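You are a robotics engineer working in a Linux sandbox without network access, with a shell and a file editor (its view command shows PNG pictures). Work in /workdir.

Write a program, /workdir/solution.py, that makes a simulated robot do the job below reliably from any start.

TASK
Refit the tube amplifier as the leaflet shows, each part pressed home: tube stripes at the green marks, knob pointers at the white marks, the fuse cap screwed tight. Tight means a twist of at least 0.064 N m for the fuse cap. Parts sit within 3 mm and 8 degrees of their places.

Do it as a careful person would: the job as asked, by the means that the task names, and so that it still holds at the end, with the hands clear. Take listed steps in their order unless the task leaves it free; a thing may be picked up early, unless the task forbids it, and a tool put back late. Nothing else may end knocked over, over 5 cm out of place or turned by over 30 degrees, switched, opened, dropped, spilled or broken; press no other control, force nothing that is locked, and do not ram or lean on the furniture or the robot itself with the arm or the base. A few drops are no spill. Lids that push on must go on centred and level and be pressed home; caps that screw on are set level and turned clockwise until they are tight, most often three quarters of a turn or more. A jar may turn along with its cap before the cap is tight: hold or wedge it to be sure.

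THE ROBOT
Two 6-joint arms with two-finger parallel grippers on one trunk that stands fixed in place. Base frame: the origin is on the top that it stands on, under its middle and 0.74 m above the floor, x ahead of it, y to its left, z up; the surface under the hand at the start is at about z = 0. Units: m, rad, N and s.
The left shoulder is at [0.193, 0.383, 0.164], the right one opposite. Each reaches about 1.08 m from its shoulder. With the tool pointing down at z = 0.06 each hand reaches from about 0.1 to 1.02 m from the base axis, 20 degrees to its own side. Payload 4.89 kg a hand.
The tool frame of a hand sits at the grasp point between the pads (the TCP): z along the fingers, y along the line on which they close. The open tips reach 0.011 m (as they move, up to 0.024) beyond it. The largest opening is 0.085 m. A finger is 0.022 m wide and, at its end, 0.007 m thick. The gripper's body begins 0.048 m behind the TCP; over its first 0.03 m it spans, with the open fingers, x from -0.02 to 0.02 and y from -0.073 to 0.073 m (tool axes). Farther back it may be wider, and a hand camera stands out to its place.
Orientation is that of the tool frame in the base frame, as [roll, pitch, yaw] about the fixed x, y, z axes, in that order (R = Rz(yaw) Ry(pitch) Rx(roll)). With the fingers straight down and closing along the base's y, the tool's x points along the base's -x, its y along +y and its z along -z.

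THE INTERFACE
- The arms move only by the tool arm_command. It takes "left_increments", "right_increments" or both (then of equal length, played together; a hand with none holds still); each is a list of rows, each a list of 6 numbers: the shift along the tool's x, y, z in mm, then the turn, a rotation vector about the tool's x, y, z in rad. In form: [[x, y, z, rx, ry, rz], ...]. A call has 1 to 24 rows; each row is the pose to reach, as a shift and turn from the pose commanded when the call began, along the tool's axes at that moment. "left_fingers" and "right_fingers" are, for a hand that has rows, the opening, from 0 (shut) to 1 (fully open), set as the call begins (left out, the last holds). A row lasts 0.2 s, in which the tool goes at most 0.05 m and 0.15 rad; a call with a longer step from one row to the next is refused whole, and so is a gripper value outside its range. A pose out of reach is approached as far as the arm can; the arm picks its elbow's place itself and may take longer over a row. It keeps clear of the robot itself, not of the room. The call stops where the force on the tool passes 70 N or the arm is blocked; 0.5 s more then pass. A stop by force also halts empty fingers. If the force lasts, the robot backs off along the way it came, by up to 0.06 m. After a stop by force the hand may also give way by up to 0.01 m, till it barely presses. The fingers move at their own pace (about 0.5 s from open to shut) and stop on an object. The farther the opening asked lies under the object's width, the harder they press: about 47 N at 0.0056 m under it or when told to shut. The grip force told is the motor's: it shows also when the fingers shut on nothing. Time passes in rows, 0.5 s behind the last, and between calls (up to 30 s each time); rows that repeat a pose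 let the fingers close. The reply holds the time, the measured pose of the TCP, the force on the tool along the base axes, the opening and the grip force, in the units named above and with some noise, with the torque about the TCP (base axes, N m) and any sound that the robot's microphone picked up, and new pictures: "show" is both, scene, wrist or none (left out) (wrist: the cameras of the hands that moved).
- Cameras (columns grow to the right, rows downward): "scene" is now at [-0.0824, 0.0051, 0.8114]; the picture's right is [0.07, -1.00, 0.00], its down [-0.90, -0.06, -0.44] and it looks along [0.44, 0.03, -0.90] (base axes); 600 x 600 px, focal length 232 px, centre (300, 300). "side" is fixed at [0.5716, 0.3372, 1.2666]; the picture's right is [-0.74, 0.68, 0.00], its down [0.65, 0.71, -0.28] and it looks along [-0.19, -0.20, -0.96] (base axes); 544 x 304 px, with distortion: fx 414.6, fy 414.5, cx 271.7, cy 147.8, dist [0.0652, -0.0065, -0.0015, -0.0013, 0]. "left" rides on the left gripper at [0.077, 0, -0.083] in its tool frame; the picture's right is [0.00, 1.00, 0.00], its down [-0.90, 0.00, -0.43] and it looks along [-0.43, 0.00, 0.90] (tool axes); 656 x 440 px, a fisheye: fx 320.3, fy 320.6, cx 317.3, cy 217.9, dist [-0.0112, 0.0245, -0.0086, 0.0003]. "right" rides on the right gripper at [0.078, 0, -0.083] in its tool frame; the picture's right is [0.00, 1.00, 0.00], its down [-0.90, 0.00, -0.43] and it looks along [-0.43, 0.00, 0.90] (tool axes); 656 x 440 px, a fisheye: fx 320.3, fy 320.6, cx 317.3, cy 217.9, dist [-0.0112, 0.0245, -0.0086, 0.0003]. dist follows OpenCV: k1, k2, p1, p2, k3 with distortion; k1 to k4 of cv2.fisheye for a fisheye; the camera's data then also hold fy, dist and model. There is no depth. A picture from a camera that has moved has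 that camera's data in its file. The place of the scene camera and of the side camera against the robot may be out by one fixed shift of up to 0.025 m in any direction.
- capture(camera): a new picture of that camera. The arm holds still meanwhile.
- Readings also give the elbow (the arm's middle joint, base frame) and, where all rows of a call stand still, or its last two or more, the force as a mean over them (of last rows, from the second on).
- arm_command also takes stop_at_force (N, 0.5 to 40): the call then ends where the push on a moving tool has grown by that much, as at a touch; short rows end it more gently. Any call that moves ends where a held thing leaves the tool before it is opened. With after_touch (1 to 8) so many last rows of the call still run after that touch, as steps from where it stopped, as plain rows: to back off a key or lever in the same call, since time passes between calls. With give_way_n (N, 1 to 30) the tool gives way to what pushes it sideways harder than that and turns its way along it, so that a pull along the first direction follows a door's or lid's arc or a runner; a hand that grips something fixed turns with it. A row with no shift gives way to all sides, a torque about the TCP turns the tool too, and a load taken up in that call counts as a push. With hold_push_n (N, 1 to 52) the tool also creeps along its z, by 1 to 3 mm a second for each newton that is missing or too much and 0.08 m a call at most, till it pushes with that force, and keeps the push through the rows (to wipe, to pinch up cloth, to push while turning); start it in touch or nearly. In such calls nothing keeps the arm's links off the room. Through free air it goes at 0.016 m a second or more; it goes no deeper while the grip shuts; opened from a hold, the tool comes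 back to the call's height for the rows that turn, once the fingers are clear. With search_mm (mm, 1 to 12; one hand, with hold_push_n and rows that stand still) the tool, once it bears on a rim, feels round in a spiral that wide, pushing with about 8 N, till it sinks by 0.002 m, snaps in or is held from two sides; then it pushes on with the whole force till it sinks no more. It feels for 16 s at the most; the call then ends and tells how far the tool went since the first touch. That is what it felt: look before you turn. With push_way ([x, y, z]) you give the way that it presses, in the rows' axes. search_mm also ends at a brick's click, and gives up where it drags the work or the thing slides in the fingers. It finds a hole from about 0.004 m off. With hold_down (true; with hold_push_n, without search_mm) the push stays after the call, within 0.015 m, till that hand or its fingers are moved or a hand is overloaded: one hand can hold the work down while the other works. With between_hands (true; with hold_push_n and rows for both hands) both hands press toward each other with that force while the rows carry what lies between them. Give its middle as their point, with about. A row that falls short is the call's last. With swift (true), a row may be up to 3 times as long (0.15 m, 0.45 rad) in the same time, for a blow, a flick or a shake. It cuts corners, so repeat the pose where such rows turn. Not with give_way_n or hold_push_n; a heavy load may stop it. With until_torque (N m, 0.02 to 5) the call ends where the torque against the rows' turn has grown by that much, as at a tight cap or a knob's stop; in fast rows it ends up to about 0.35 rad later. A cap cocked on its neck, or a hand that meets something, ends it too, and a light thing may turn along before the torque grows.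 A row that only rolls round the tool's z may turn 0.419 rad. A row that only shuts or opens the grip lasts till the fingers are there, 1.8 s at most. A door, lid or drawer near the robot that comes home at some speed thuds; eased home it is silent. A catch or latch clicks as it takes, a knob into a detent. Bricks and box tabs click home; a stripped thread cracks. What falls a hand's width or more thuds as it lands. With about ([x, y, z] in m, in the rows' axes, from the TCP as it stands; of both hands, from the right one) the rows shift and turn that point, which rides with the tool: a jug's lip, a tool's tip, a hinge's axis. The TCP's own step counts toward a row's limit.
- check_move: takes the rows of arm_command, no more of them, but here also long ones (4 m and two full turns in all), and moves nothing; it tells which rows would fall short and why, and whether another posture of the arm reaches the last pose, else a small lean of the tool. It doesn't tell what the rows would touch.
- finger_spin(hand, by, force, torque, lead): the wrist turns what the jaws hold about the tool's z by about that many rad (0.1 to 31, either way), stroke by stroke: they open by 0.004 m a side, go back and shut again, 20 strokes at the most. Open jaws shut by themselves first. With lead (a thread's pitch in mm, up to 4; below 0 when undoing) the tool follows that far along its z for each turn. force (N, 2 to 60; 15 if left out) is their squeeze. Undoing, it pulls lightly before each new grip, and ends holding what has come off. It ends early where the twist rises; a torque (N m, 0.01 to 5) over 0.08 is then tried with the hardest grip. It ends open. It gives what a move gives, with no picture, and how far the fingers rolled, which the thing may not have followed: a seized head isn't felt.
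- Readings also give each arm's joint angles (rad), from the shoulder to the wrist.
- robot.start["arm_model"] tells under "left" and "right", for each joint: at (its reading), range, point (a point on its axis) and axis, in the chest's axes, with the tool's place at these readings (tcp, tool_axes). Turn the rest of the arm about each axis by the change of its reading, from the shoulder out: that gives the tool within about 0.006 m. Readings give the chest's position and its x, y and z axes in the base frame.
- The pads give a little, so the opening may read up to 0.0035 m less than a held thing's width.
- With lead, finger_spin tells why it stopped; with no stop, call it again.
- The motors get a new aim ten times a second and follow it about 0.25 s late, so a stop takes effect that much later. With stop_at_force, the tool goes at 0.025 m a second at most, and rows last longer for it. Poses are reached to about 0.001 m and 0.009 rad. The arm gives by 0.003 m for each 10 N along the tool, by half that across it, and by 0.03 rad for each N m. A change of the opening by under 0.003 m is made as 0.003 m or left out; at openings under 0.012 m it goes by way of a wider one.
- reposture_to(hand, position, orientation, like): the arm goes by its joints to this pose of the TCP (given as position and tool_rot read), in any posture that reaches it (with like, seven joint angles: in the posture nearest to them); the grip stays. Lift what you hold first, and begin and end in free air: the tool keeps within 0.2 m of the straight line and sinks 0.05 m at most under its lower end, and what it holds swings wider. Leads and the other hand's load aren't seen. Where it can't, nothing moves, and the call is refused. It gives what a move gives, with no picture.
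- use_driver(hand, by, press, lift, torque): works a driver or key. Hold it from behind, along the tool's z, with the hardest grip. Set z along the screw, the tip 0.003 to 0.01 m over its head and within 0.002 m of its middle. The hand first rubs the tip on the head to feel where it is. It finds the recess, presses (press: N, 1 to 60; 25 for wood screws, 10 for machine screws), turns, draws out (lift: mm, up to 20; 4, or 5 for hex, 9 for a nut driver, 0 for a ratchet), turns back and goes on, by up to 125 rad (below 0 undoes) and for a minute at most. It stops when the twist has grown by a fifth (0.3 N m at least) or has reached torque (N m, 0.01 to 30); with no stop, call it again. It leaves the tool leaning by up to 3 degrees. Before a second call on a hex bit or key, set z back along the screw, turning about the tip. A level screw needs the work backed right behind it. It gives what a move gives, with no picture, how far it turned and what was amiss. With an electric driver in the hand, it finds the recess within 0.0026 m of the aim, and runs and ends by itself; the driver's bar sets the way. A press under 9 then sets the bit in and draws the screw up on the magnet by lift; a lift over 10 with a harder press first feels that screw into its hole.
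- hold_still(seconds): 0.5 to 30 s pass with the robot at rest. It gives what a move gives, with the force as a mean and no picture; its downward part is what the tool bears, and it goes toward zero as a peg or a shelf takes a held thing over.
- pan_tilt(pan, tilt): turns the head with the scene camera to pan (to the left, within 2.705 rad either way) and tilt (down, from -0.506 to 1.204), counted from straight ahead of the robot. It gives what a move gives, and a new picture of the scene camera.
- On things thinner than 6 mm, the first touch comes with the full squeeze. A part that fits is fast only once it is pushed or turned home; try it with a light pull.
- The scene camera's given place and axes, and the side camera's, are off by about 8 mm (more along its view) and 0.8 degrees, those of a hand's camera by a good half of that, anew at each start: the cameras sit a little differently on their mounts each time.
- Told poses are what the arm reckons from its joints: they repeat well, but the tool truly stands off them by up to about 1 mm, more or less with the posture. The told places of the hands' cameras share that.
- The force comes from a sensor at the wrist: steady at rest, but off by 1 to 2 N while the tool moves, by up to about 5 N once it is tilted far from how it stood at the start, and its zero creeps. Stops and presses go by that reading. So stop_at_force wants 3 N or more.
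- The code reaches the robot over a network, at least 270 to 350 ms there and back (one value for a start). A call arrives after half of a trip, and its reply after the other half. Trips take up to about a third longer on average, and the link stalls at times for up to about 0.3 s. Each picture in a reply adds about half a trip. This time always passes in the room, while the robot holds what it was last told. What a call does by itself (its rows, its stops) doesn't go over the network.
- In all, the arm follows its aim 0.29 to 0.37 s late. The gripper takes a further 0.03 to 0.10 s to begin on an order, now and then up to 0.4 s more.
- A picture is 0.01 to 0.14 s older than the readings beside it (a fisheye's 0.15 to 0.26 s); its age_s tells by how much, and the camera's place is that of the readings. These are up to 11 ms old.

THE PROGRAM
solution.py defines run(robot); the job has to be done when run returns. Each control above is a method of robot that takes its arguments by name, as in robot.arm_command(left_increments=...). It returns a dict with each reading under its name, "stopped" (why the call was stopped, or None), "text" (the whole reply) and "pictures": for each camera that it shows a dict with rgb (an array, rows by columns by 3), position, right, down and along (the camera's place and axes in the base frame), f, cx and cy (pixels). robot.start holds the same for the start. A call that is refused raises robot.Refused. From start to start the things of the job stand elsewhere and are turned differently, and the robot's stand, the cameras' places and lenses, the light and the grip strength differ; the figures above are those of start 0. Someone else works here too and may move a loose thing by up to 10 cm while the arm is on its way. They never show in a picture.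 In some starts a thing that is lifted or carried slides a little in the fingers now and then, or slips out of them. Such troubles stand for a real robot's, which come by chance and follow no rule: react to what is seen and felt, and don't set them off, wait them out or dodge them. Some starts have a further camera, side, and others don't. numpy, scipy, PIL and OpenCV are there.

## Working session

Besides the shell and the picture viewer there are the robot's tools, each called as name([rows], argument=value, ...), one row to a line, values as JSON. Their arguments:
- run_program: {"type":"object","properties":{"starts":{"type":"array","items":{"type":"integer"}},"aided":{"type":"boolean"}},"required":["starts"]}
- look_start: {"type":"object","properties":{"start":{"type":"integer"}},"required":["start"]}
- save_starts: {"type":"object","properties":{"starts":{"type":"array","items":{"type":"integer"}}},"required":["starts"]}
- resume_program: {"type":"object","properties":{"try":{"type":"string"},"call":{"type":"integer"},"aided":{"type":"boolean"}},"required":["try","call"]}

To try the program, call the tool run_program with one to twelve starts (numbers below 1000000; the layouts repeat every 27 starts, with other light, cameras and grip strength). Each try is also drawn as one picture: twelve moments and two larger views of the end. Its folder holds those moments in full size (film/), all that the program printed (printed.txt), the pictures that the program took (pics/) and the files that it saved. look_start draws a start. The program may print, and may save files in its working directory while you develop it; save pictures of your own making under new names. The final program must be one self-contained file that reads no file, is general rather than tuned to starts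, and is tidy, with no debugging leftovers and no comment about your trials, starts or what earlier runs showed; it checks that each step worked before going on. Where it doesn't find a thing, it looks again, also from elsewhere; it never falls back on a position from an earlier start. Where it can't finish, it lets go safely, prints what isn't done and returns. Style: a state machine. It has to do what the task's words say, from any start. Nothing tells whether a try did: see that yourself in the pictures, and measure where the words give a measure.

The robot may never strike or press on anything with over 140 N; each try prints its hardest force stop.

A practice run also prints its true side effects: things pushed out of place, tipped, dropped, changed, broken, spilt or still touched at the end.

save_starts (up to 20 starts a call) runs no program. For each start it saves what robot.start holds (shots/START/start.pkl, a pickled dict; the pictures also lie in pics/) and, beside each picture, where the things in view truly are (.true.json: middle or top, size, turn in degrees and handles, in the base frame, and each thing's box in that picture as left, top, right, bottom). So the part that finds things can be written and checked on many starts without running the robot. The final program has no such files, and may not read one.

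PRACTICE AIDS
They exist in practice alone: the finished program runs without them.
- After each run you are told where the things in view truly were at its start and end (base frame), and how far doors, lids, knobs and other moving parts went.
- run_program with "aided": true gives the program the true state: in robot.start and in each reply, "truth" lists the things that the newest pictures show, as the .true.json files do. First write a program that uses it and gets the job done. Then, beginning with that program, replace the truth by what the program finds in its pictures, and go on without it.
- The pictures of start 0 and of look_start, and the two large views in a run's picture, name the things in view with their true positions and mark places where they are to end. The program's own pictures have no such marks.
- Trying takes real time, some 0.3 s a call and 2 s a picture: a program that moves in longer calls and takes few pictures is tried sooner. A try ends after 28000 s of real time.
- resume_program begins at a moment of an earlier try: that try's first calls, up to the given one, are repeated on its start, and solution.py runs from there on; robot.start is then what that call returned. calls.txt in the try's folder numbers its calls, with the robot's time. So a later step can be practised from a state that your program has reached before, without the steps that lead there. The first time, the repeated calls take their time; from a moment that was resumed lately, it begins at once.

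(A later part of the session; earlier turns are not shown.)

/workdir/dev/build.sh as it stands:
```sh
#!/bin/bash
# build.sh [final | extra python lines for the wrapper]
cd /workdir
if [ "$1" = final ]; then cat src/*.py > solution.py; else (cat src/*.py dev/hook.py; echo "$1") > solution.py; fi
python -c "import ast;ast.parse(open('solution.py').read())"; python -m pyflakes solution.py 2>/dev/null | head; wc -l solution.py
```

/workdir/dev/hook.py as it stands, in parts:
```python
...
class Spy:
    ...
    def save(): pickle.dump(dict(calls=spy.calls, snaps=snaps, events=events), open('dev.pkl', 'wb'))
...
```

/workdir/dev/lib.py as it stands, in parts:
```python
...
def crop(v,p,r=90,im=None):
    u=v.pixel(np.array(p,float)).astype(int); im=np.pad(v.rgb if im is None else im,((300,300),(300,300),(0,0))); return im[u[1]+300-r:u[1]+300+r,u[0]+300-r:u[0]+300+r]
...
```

```bash
cd /workdir && cat runs/031_start122/log.txt | cut -c1-700
```

```text
gripped (521.5 -341.1 31.3) w0.0384
at grip (197.3 -443.6 32.0) [-0.927 -0.079  2.587  1.726  1.73   0.009]
check 0.04 [0. 0. 1.] room[0.016]: every row is in reach || every row is in reach
check 0.04 [-0. -0. -1.] room[0.012]: every row is in reach || every row is in reach
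check 0.04 [0.67 0.74 0.  ] room[0.02]: every row is in reach || every row is in reach
check 0.04 [-0.67 -0.74 -0.  ] room[0.009]: every row is in reach || every row is in reach
check 0.04 [-0.74  0.67  0.  ] room[0.017]: every row is in reach || every row is in reach
check 0.04 [ 0.74 -0.67 -0.  ] room[0.012]: every row is in reach || every row is in reach
check 0.08 [0. 0. 1.] room[0.018]: every row is in reach || every row is in reach
check 0.08 [-0. -0. -1.] room[0.011]: every row is in reach || every row is in reach
check 0.08 [0.67 0.74 0.  ] room[0.025]: every row is in reach || every row is in reach
check 0.08 [-0.67 -0.74 -0.  ] room[0.003]: every row is in reach || every row is in reach
check 0.08 [-0.74  0.67  0.  ] room[0.02]: every row is in reach || every row is in reach
check 0.08 [ 0.74 -0.67 -0.  ] room[0.01]: every row is in reach || every row is in reach
check 0.13 [0. 0. 1.] room[0.02]: every row is in reach || every row is in reach
check 0.13 [-0. -0. -1.] room[0.008]: every row is in reach || every row is in reach
check 0.13 [0.67 0.74 0.  ] room[0.032]: every row is in reach || every row is in reach
check 0.13 [-0.67 -0.74 -0.  ] room[-0.003]: every row is in reach || right hand would fall short: row 2, 3, 4, 5, 6, 7, 8, 9 (row 2: the arm would meet the robot's body; short by 0.005 m and 0.035 rad; another posture of the arm reaches the last pose)
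check 0.13 [-0.74  0.67  0.  ] room[0.023]: every row is in reach || every row is in reach
check 0.13 [ 0.74 -0.67 -0.  ] room[0.008]: every row is in reach || every row is in reach
turned (196.6 -443.3 33.0)
   #46 r {} (196.6 -443.2 33.1) F[-1.7, -1.9, -1.1] Tz-0.23 w38.4 ["right hand out of reach, approached as far as the arm can: row 1 (row 1: the arm would meet the robot's body; short by 0.017 m and 0.0 rad)"]
sidestep from (196.6 -443.2 33.1) by (33.1 -19.1 11.8) after: 39, -0.18, 0.0, 2.627, 1.756, 1.726, -0.01]
right_elbow: [0.021, -0.3549, 0.582]
right hand out of reach, approached as far as the arm can: row 1 (row 1: the arm would meet the robot's body; short by 0.017 m and 0.0 rad)
right joints allow a turn about the tool's z of: [0.0, -2.967]
chest position: [0.0002, -0.0001, 0.1641]
chest axes: [[1.0, 0.0, 0.0], [0.0, 1.0, 0.0], [0.0, 0.0, 1.0]]
head pan, tilt: [0.072, 1.152]
risen (229.9 -462.5 65.0) [-0.88 -0.16  2.49  1.64  1.69  0.04]
meeting True
end (310.1 -28.0 313.8)
#50 t48 cpu1 SET_DOWN brown tube 0
#50 t48 cpu1 SET_DOWN brown tube 0
#50 t48 cpu1 SET_DOWN brown tube 0
   #51 r {'stop_at_force': 5} (520.3 -341.7 31.4) F[-1.3, -2.2, -0.1] Tz-0.26 w38.4 ['touch']
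!! Not fitted: brown tube, capacitor, capacitor, black tube, black tube, black tube, black tube, red tube, red tube, red tube, shield can, shield can, shield can, fuse, fuse cap, knob, knob, knob, knob.
1 [0.6533, -0.2821, 0.2716] None t2.8 w0.0851
2 [0.546, -0.3557, 0.0799] None t5.8 w0.0541
3 [0.5459, -0.3556, 0.0599] None t7.8 w0.0541
4 [0.5215, -0.3411, 0.0312] None t10.5 w0.0541
5 [0.5215, -0.3411, 0.0313] None t12.8 w0.0384
6 [0.5218, -0.3411, 0.0512] None t14.6 w0.0384
7 [0.2184, -0.4606, 0.0601] None t18.6 w0.0384
8 [0.1973, -0.4436, 0.032] None t21.3 w0.0384
45 [0.1966, -0.4433, 0.033] None t33.9 w0.0384
46 [0.1966, -0.4432, 0.0331] None t35.1 w0.0384
47 [0.2302, -0.4628, 0.0452] None t37.9 w0.0384
48 [0.2299, -0.4625, 0.065] None t39.5 w0.0384
49 [0.3101, -0.028, 0.3138] None t43.8 w0.0384
50 [0.52, -0.342, 0.0809] None t47.5 w0.0384
51 [0.5203, -0.3417, 0.0314] stopped in row 15 (right hand): the force on the tool changed by as much as was asked; the commanded pose now lies on the row's line, as far along as the tool got t51.2 w0.0384
52 [0.5203, -0.3417, 0.0314] None t52.8 w0.0544
53 [0.5444, -0.3565, 0.0592] None t54.6 w0.0544
54 [0.4018, -0.6353, 0.4009] None t58.2 w0.0544
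```

```bash
cd /workdir && dev/build.sh final && cp solution.py bak/final_1230_0318.py && cp -r src bak/src_1230_0318 && diff bak/final_1229_2320.py solution.py | grep -c '^[<>]'; cmp bak/final_1229_2320.py runs/028_start133/solution.py && echo "028 ran the saved final"; grep -n -E "open\(|pickle|LOG\(|truth|imwrite|\.save\(|TODO|debug" solution.py | head; grep -n "^import\|^from" solution.py; for s in 133 134 112 117 119 128 131 113 125; do echo "$s: $(grep -v 'is fitted' runs/028_start$s/printed.txt | tr '\n' '|')"; done
export OMP_NUM_THREADS=1 OPENBLAS_NUM_THREADS=1; cd dev && timeout 500 python dry.py 14 25 12 3 20 2>&1 | cut -c1-400 | tail -20
```

```text
2547 solution.py
34
028 ran the saved final
8:from contextlib import suppress
9:from dataclasses import dataclass, field, replace
10:from enum import Enum, auto
11:from functools import cached_property, lru_cache
12:from itertools import product
14:import cv2
15:import numpy as np
16:from scipy import ndimage
17:from scipy.optimize import least_squares
18:from scipy.spatial.transform import Rotation
133: Setback: the right hand touched something on its way.|Setback: the right arm fell short of [-0.011  0.262  0.095].|Setback: the right arm fell short of [-0.015  0.255  0.066].|Setback: the black tube slipped out of the left hand.|The fuse cap takes a twist of 0.13 N m after 707 degrees.|The amplifier is refitted.|
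134: The fuse cap takes a twist of 0.25 N m after 720 degrees.|The amplifier is refitted.|
112: The fuse cap takes a twist of 0.35 N m after 720 degrees.|The amplifier is refitted.|
117: The fuse cap takes a twist of 0.35 N m after 720 degrees.|The amplifier is refitted.|
119: The fuse cap takes a twist of 0.30 N m after 720 degrees.|The amplifier is refitted.|
128: Setback: the left arm fell short of [ 0.111 -0.285  0.029].|Setback: the shield can slipped out of the right hand.|Setback: the shield can slipped out of the right hand.|The fuse cap takes a twist of 0.30 N m after 720 degrees.|The amplifier is refitted.|
131: The fuse cap takes a twist of 0.12 N m after 733 degrees.|The amplifier is refitted.|
113: The fuse cap takes a twist of 0.42 N m after 720 degrees.|The amplifier is refitted.|
125: The fuse cap takes a twist of 0.48 N m after 733 degrees.|The amplifier is refitted.|
14 cpu71 t1581 n672 {'PASS_OVER': 9, 'NUDGE': 1} ['TOUCH SURVEY brown tube right -1 [ 0.653 -0.281  0.29 ]'] 
25 cpu75 t1645 n695 {'PASS_OVER': 12, 'RECOVER': 2} ['[black tube] Setback: the right arm fell short of [-0.008  0.261  0.095].', '[black tube] Setback: the right arm fell short of [-0.012  0.254  0.066].'] 
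3 cpu55 t1515 n650 {'PASS_OVER': 9} [] 
12 cpu87 t1650 n684 {'PASS_OVER': 10, 'NUDGE': 1, 'SET_DOWN': 1, 'RECOVER': 1} ['[shield can] Setback: the left arm fell short of [ 0.025 -0.265  0.087].'] 
20 cpu93 t1559 n662 {'PASS_OVER': 8, 'SET_DOWN': 1} [] 
```

```bash
cd /workdir && python - <<'E'
from PIL import Image, ImageDraw
import glob
S=[133,134,112,117,119,128,131,113,125]
M=Image.new('RGB',(656*3,440*3))
for k,s in enumerate(S):
    f=sorted(glob.glob(f'runs/028_start{s}/pics/*.png'),key=lambda x:int(x.split('/')[-1].split('_')[0]))[-1]
    im=Image.open(f).convert('RGB'); ImageDraw.Draw(im).text((5,5),f'{s} {f.split("/")[-1]}',fill=(255,255,0)); M.paste(im,(656*(k%3),440*(k//3)))
M.save('/tmp/ends_hand.png')
M=Image.new('RGB',(560*3,440*3))
for k,s in enumerate(S):
    f=sorted(glob.glob(f'runs/028_start{s}/film/*.png'))[-1]
    im=Image.open(f).convert('RGB'); w,h=im.size
    im=im.crop((int(w*.25),int(h*.2),int(w*.75),int(h*.6))).resize((560,440),Image.LANCZOS); ImageDraw.Draw(im).text((5,5),f'{s}',fill=(255,255,0)); M.paste(im,(560*(k%3),440*(k//3)))
M.save('/tmp/ends_scene.png')
E
```

```text
(no output)
```

View /tmp/ends_hand.png

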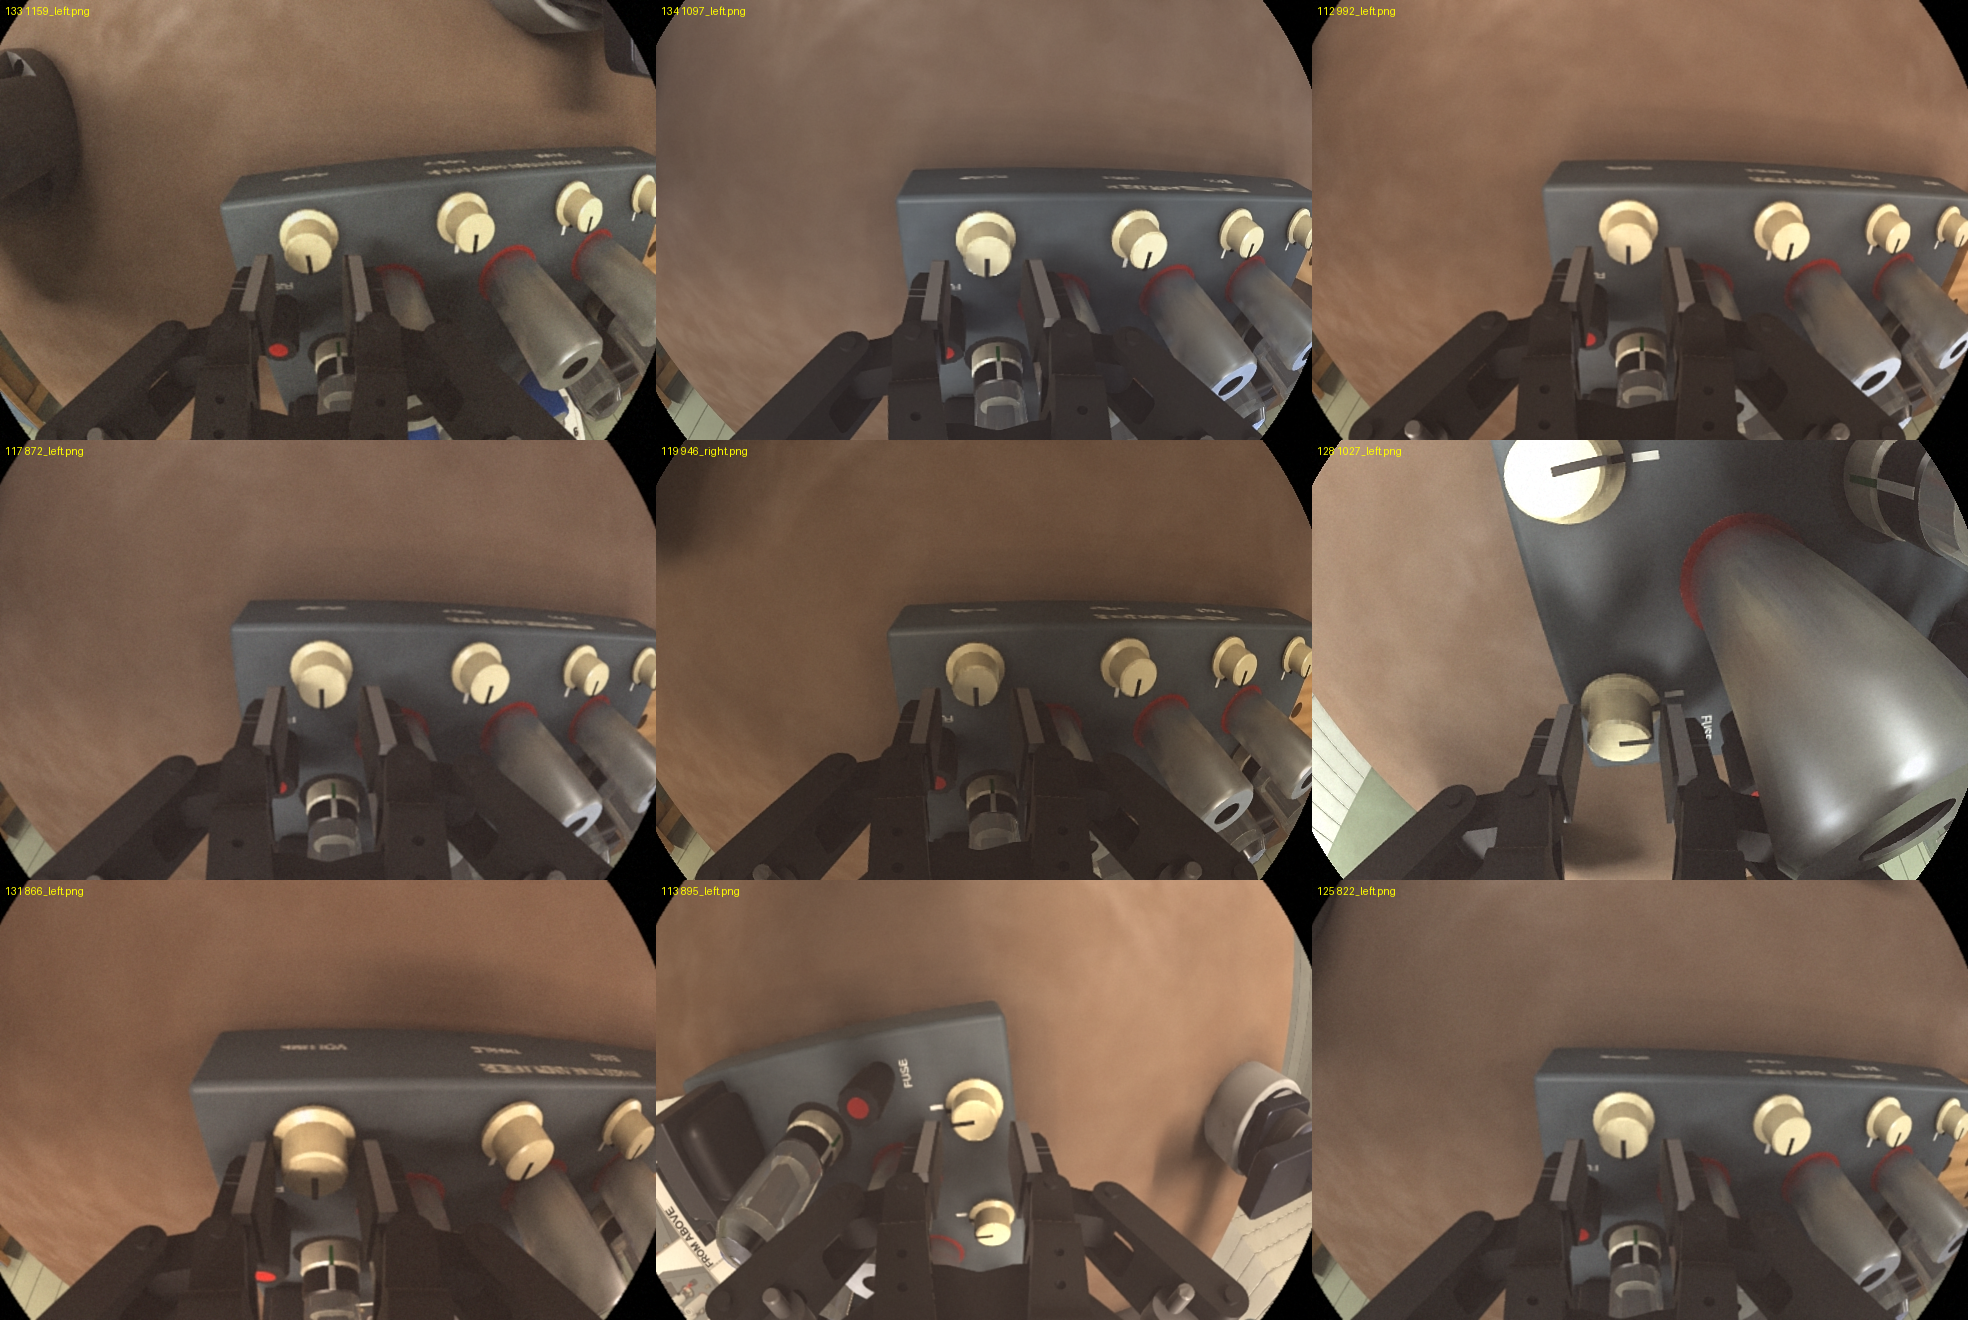

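View /tmp/ends_scene.png

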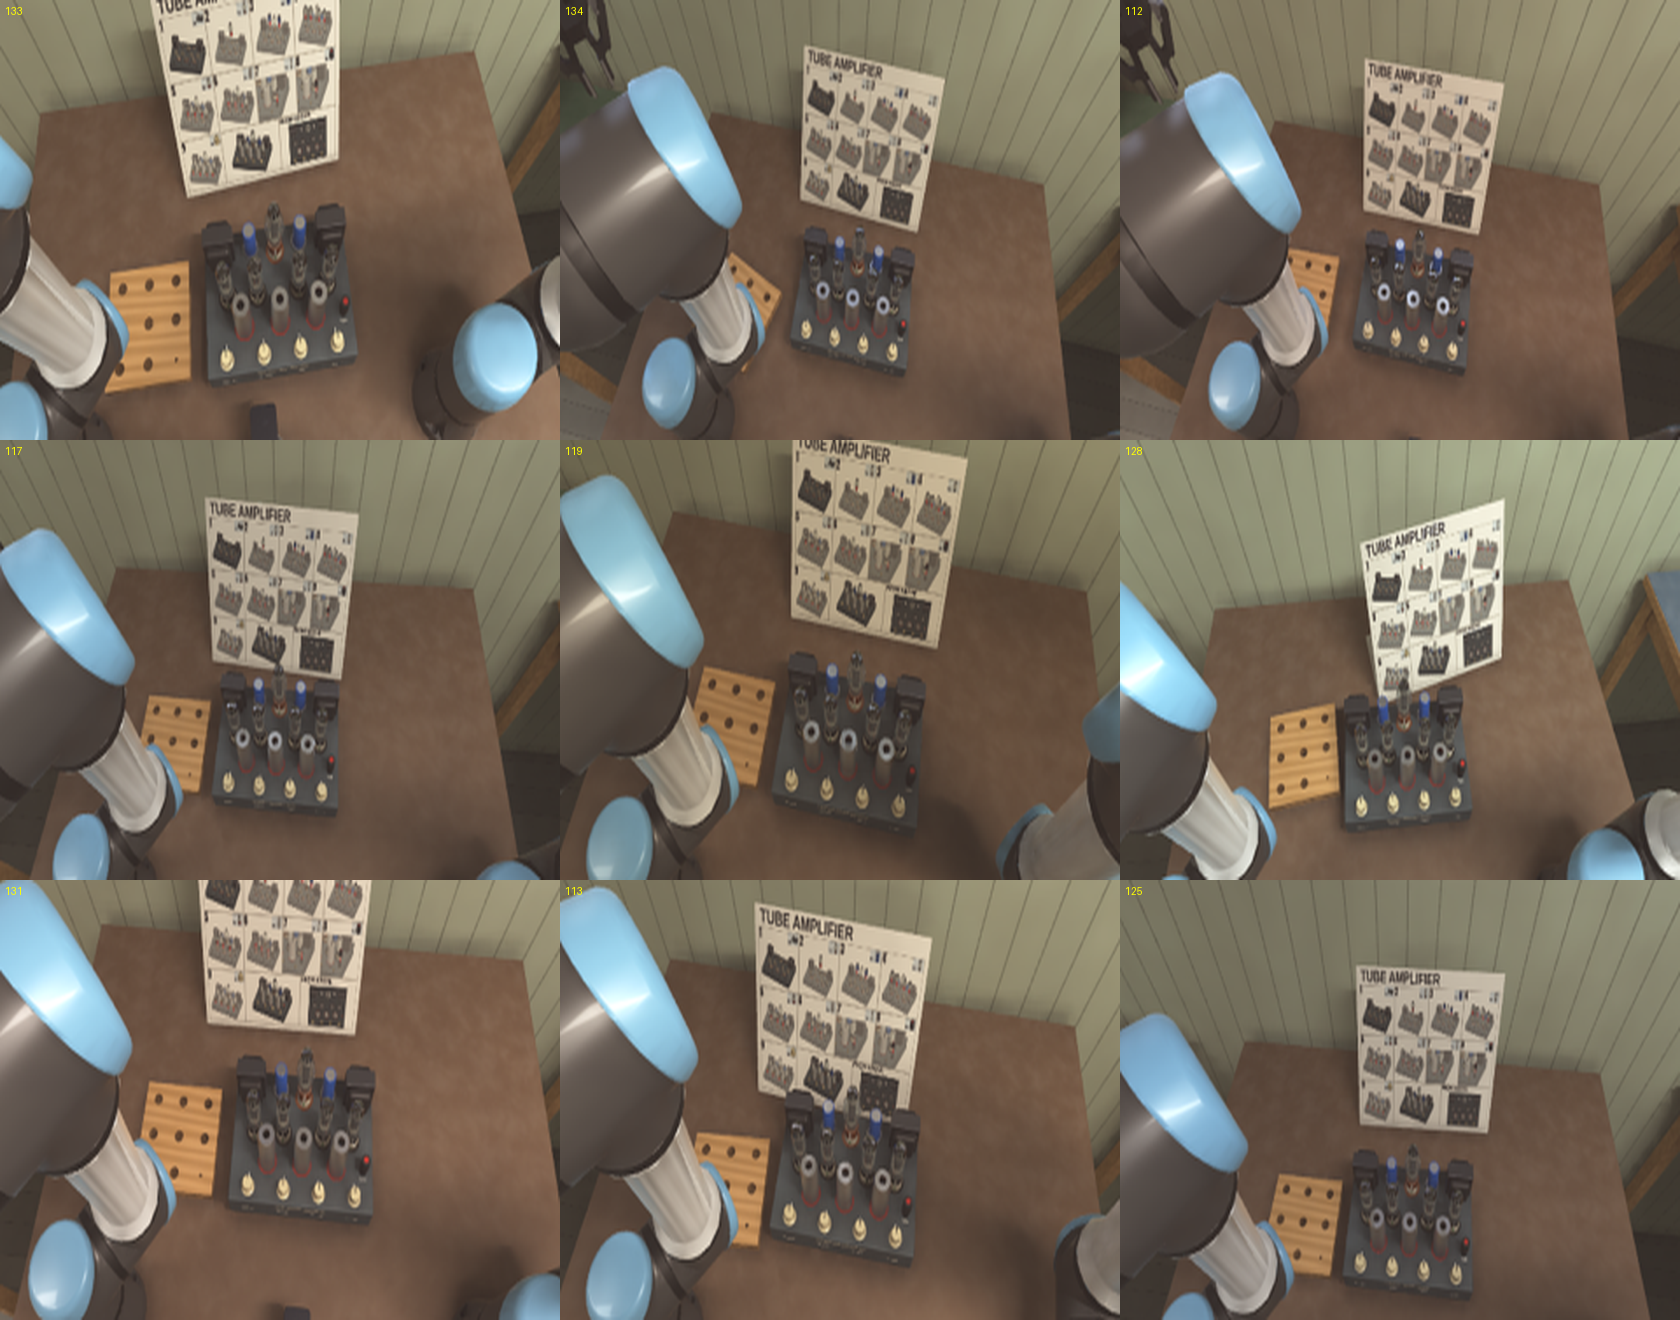

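```bash
cd /workdir && cat src/*.py | cmp - solution.py && mkdir -p /tmp/iso && cp solution.py /tmp/iso/ && cd /tmp/iso && python -c "import solution; print(callable(solution.run))" && head -7 solution.py && tail -4 solution.py && grep -n -i -E "#.*(trial|start [0-9]|run [0-9]|layout)" solution.py | head -3
```

```text
True
"""Refit the tube amplifier in the order of its leaflet.

The hand cameras are calibrated on the amplifier's sockets and survey the table.  A state machine then
takes each part in turn: it looks at it from close by, grips it, passes a lying part to the other hand
so that it hangs upright, measures how it sits in the fingers, presses it home and checks the result.
All lengths are in metres and all angles in radians, in the base frame unless said otherwise.
"""


def run(robot):
    Job(robot).run()
```

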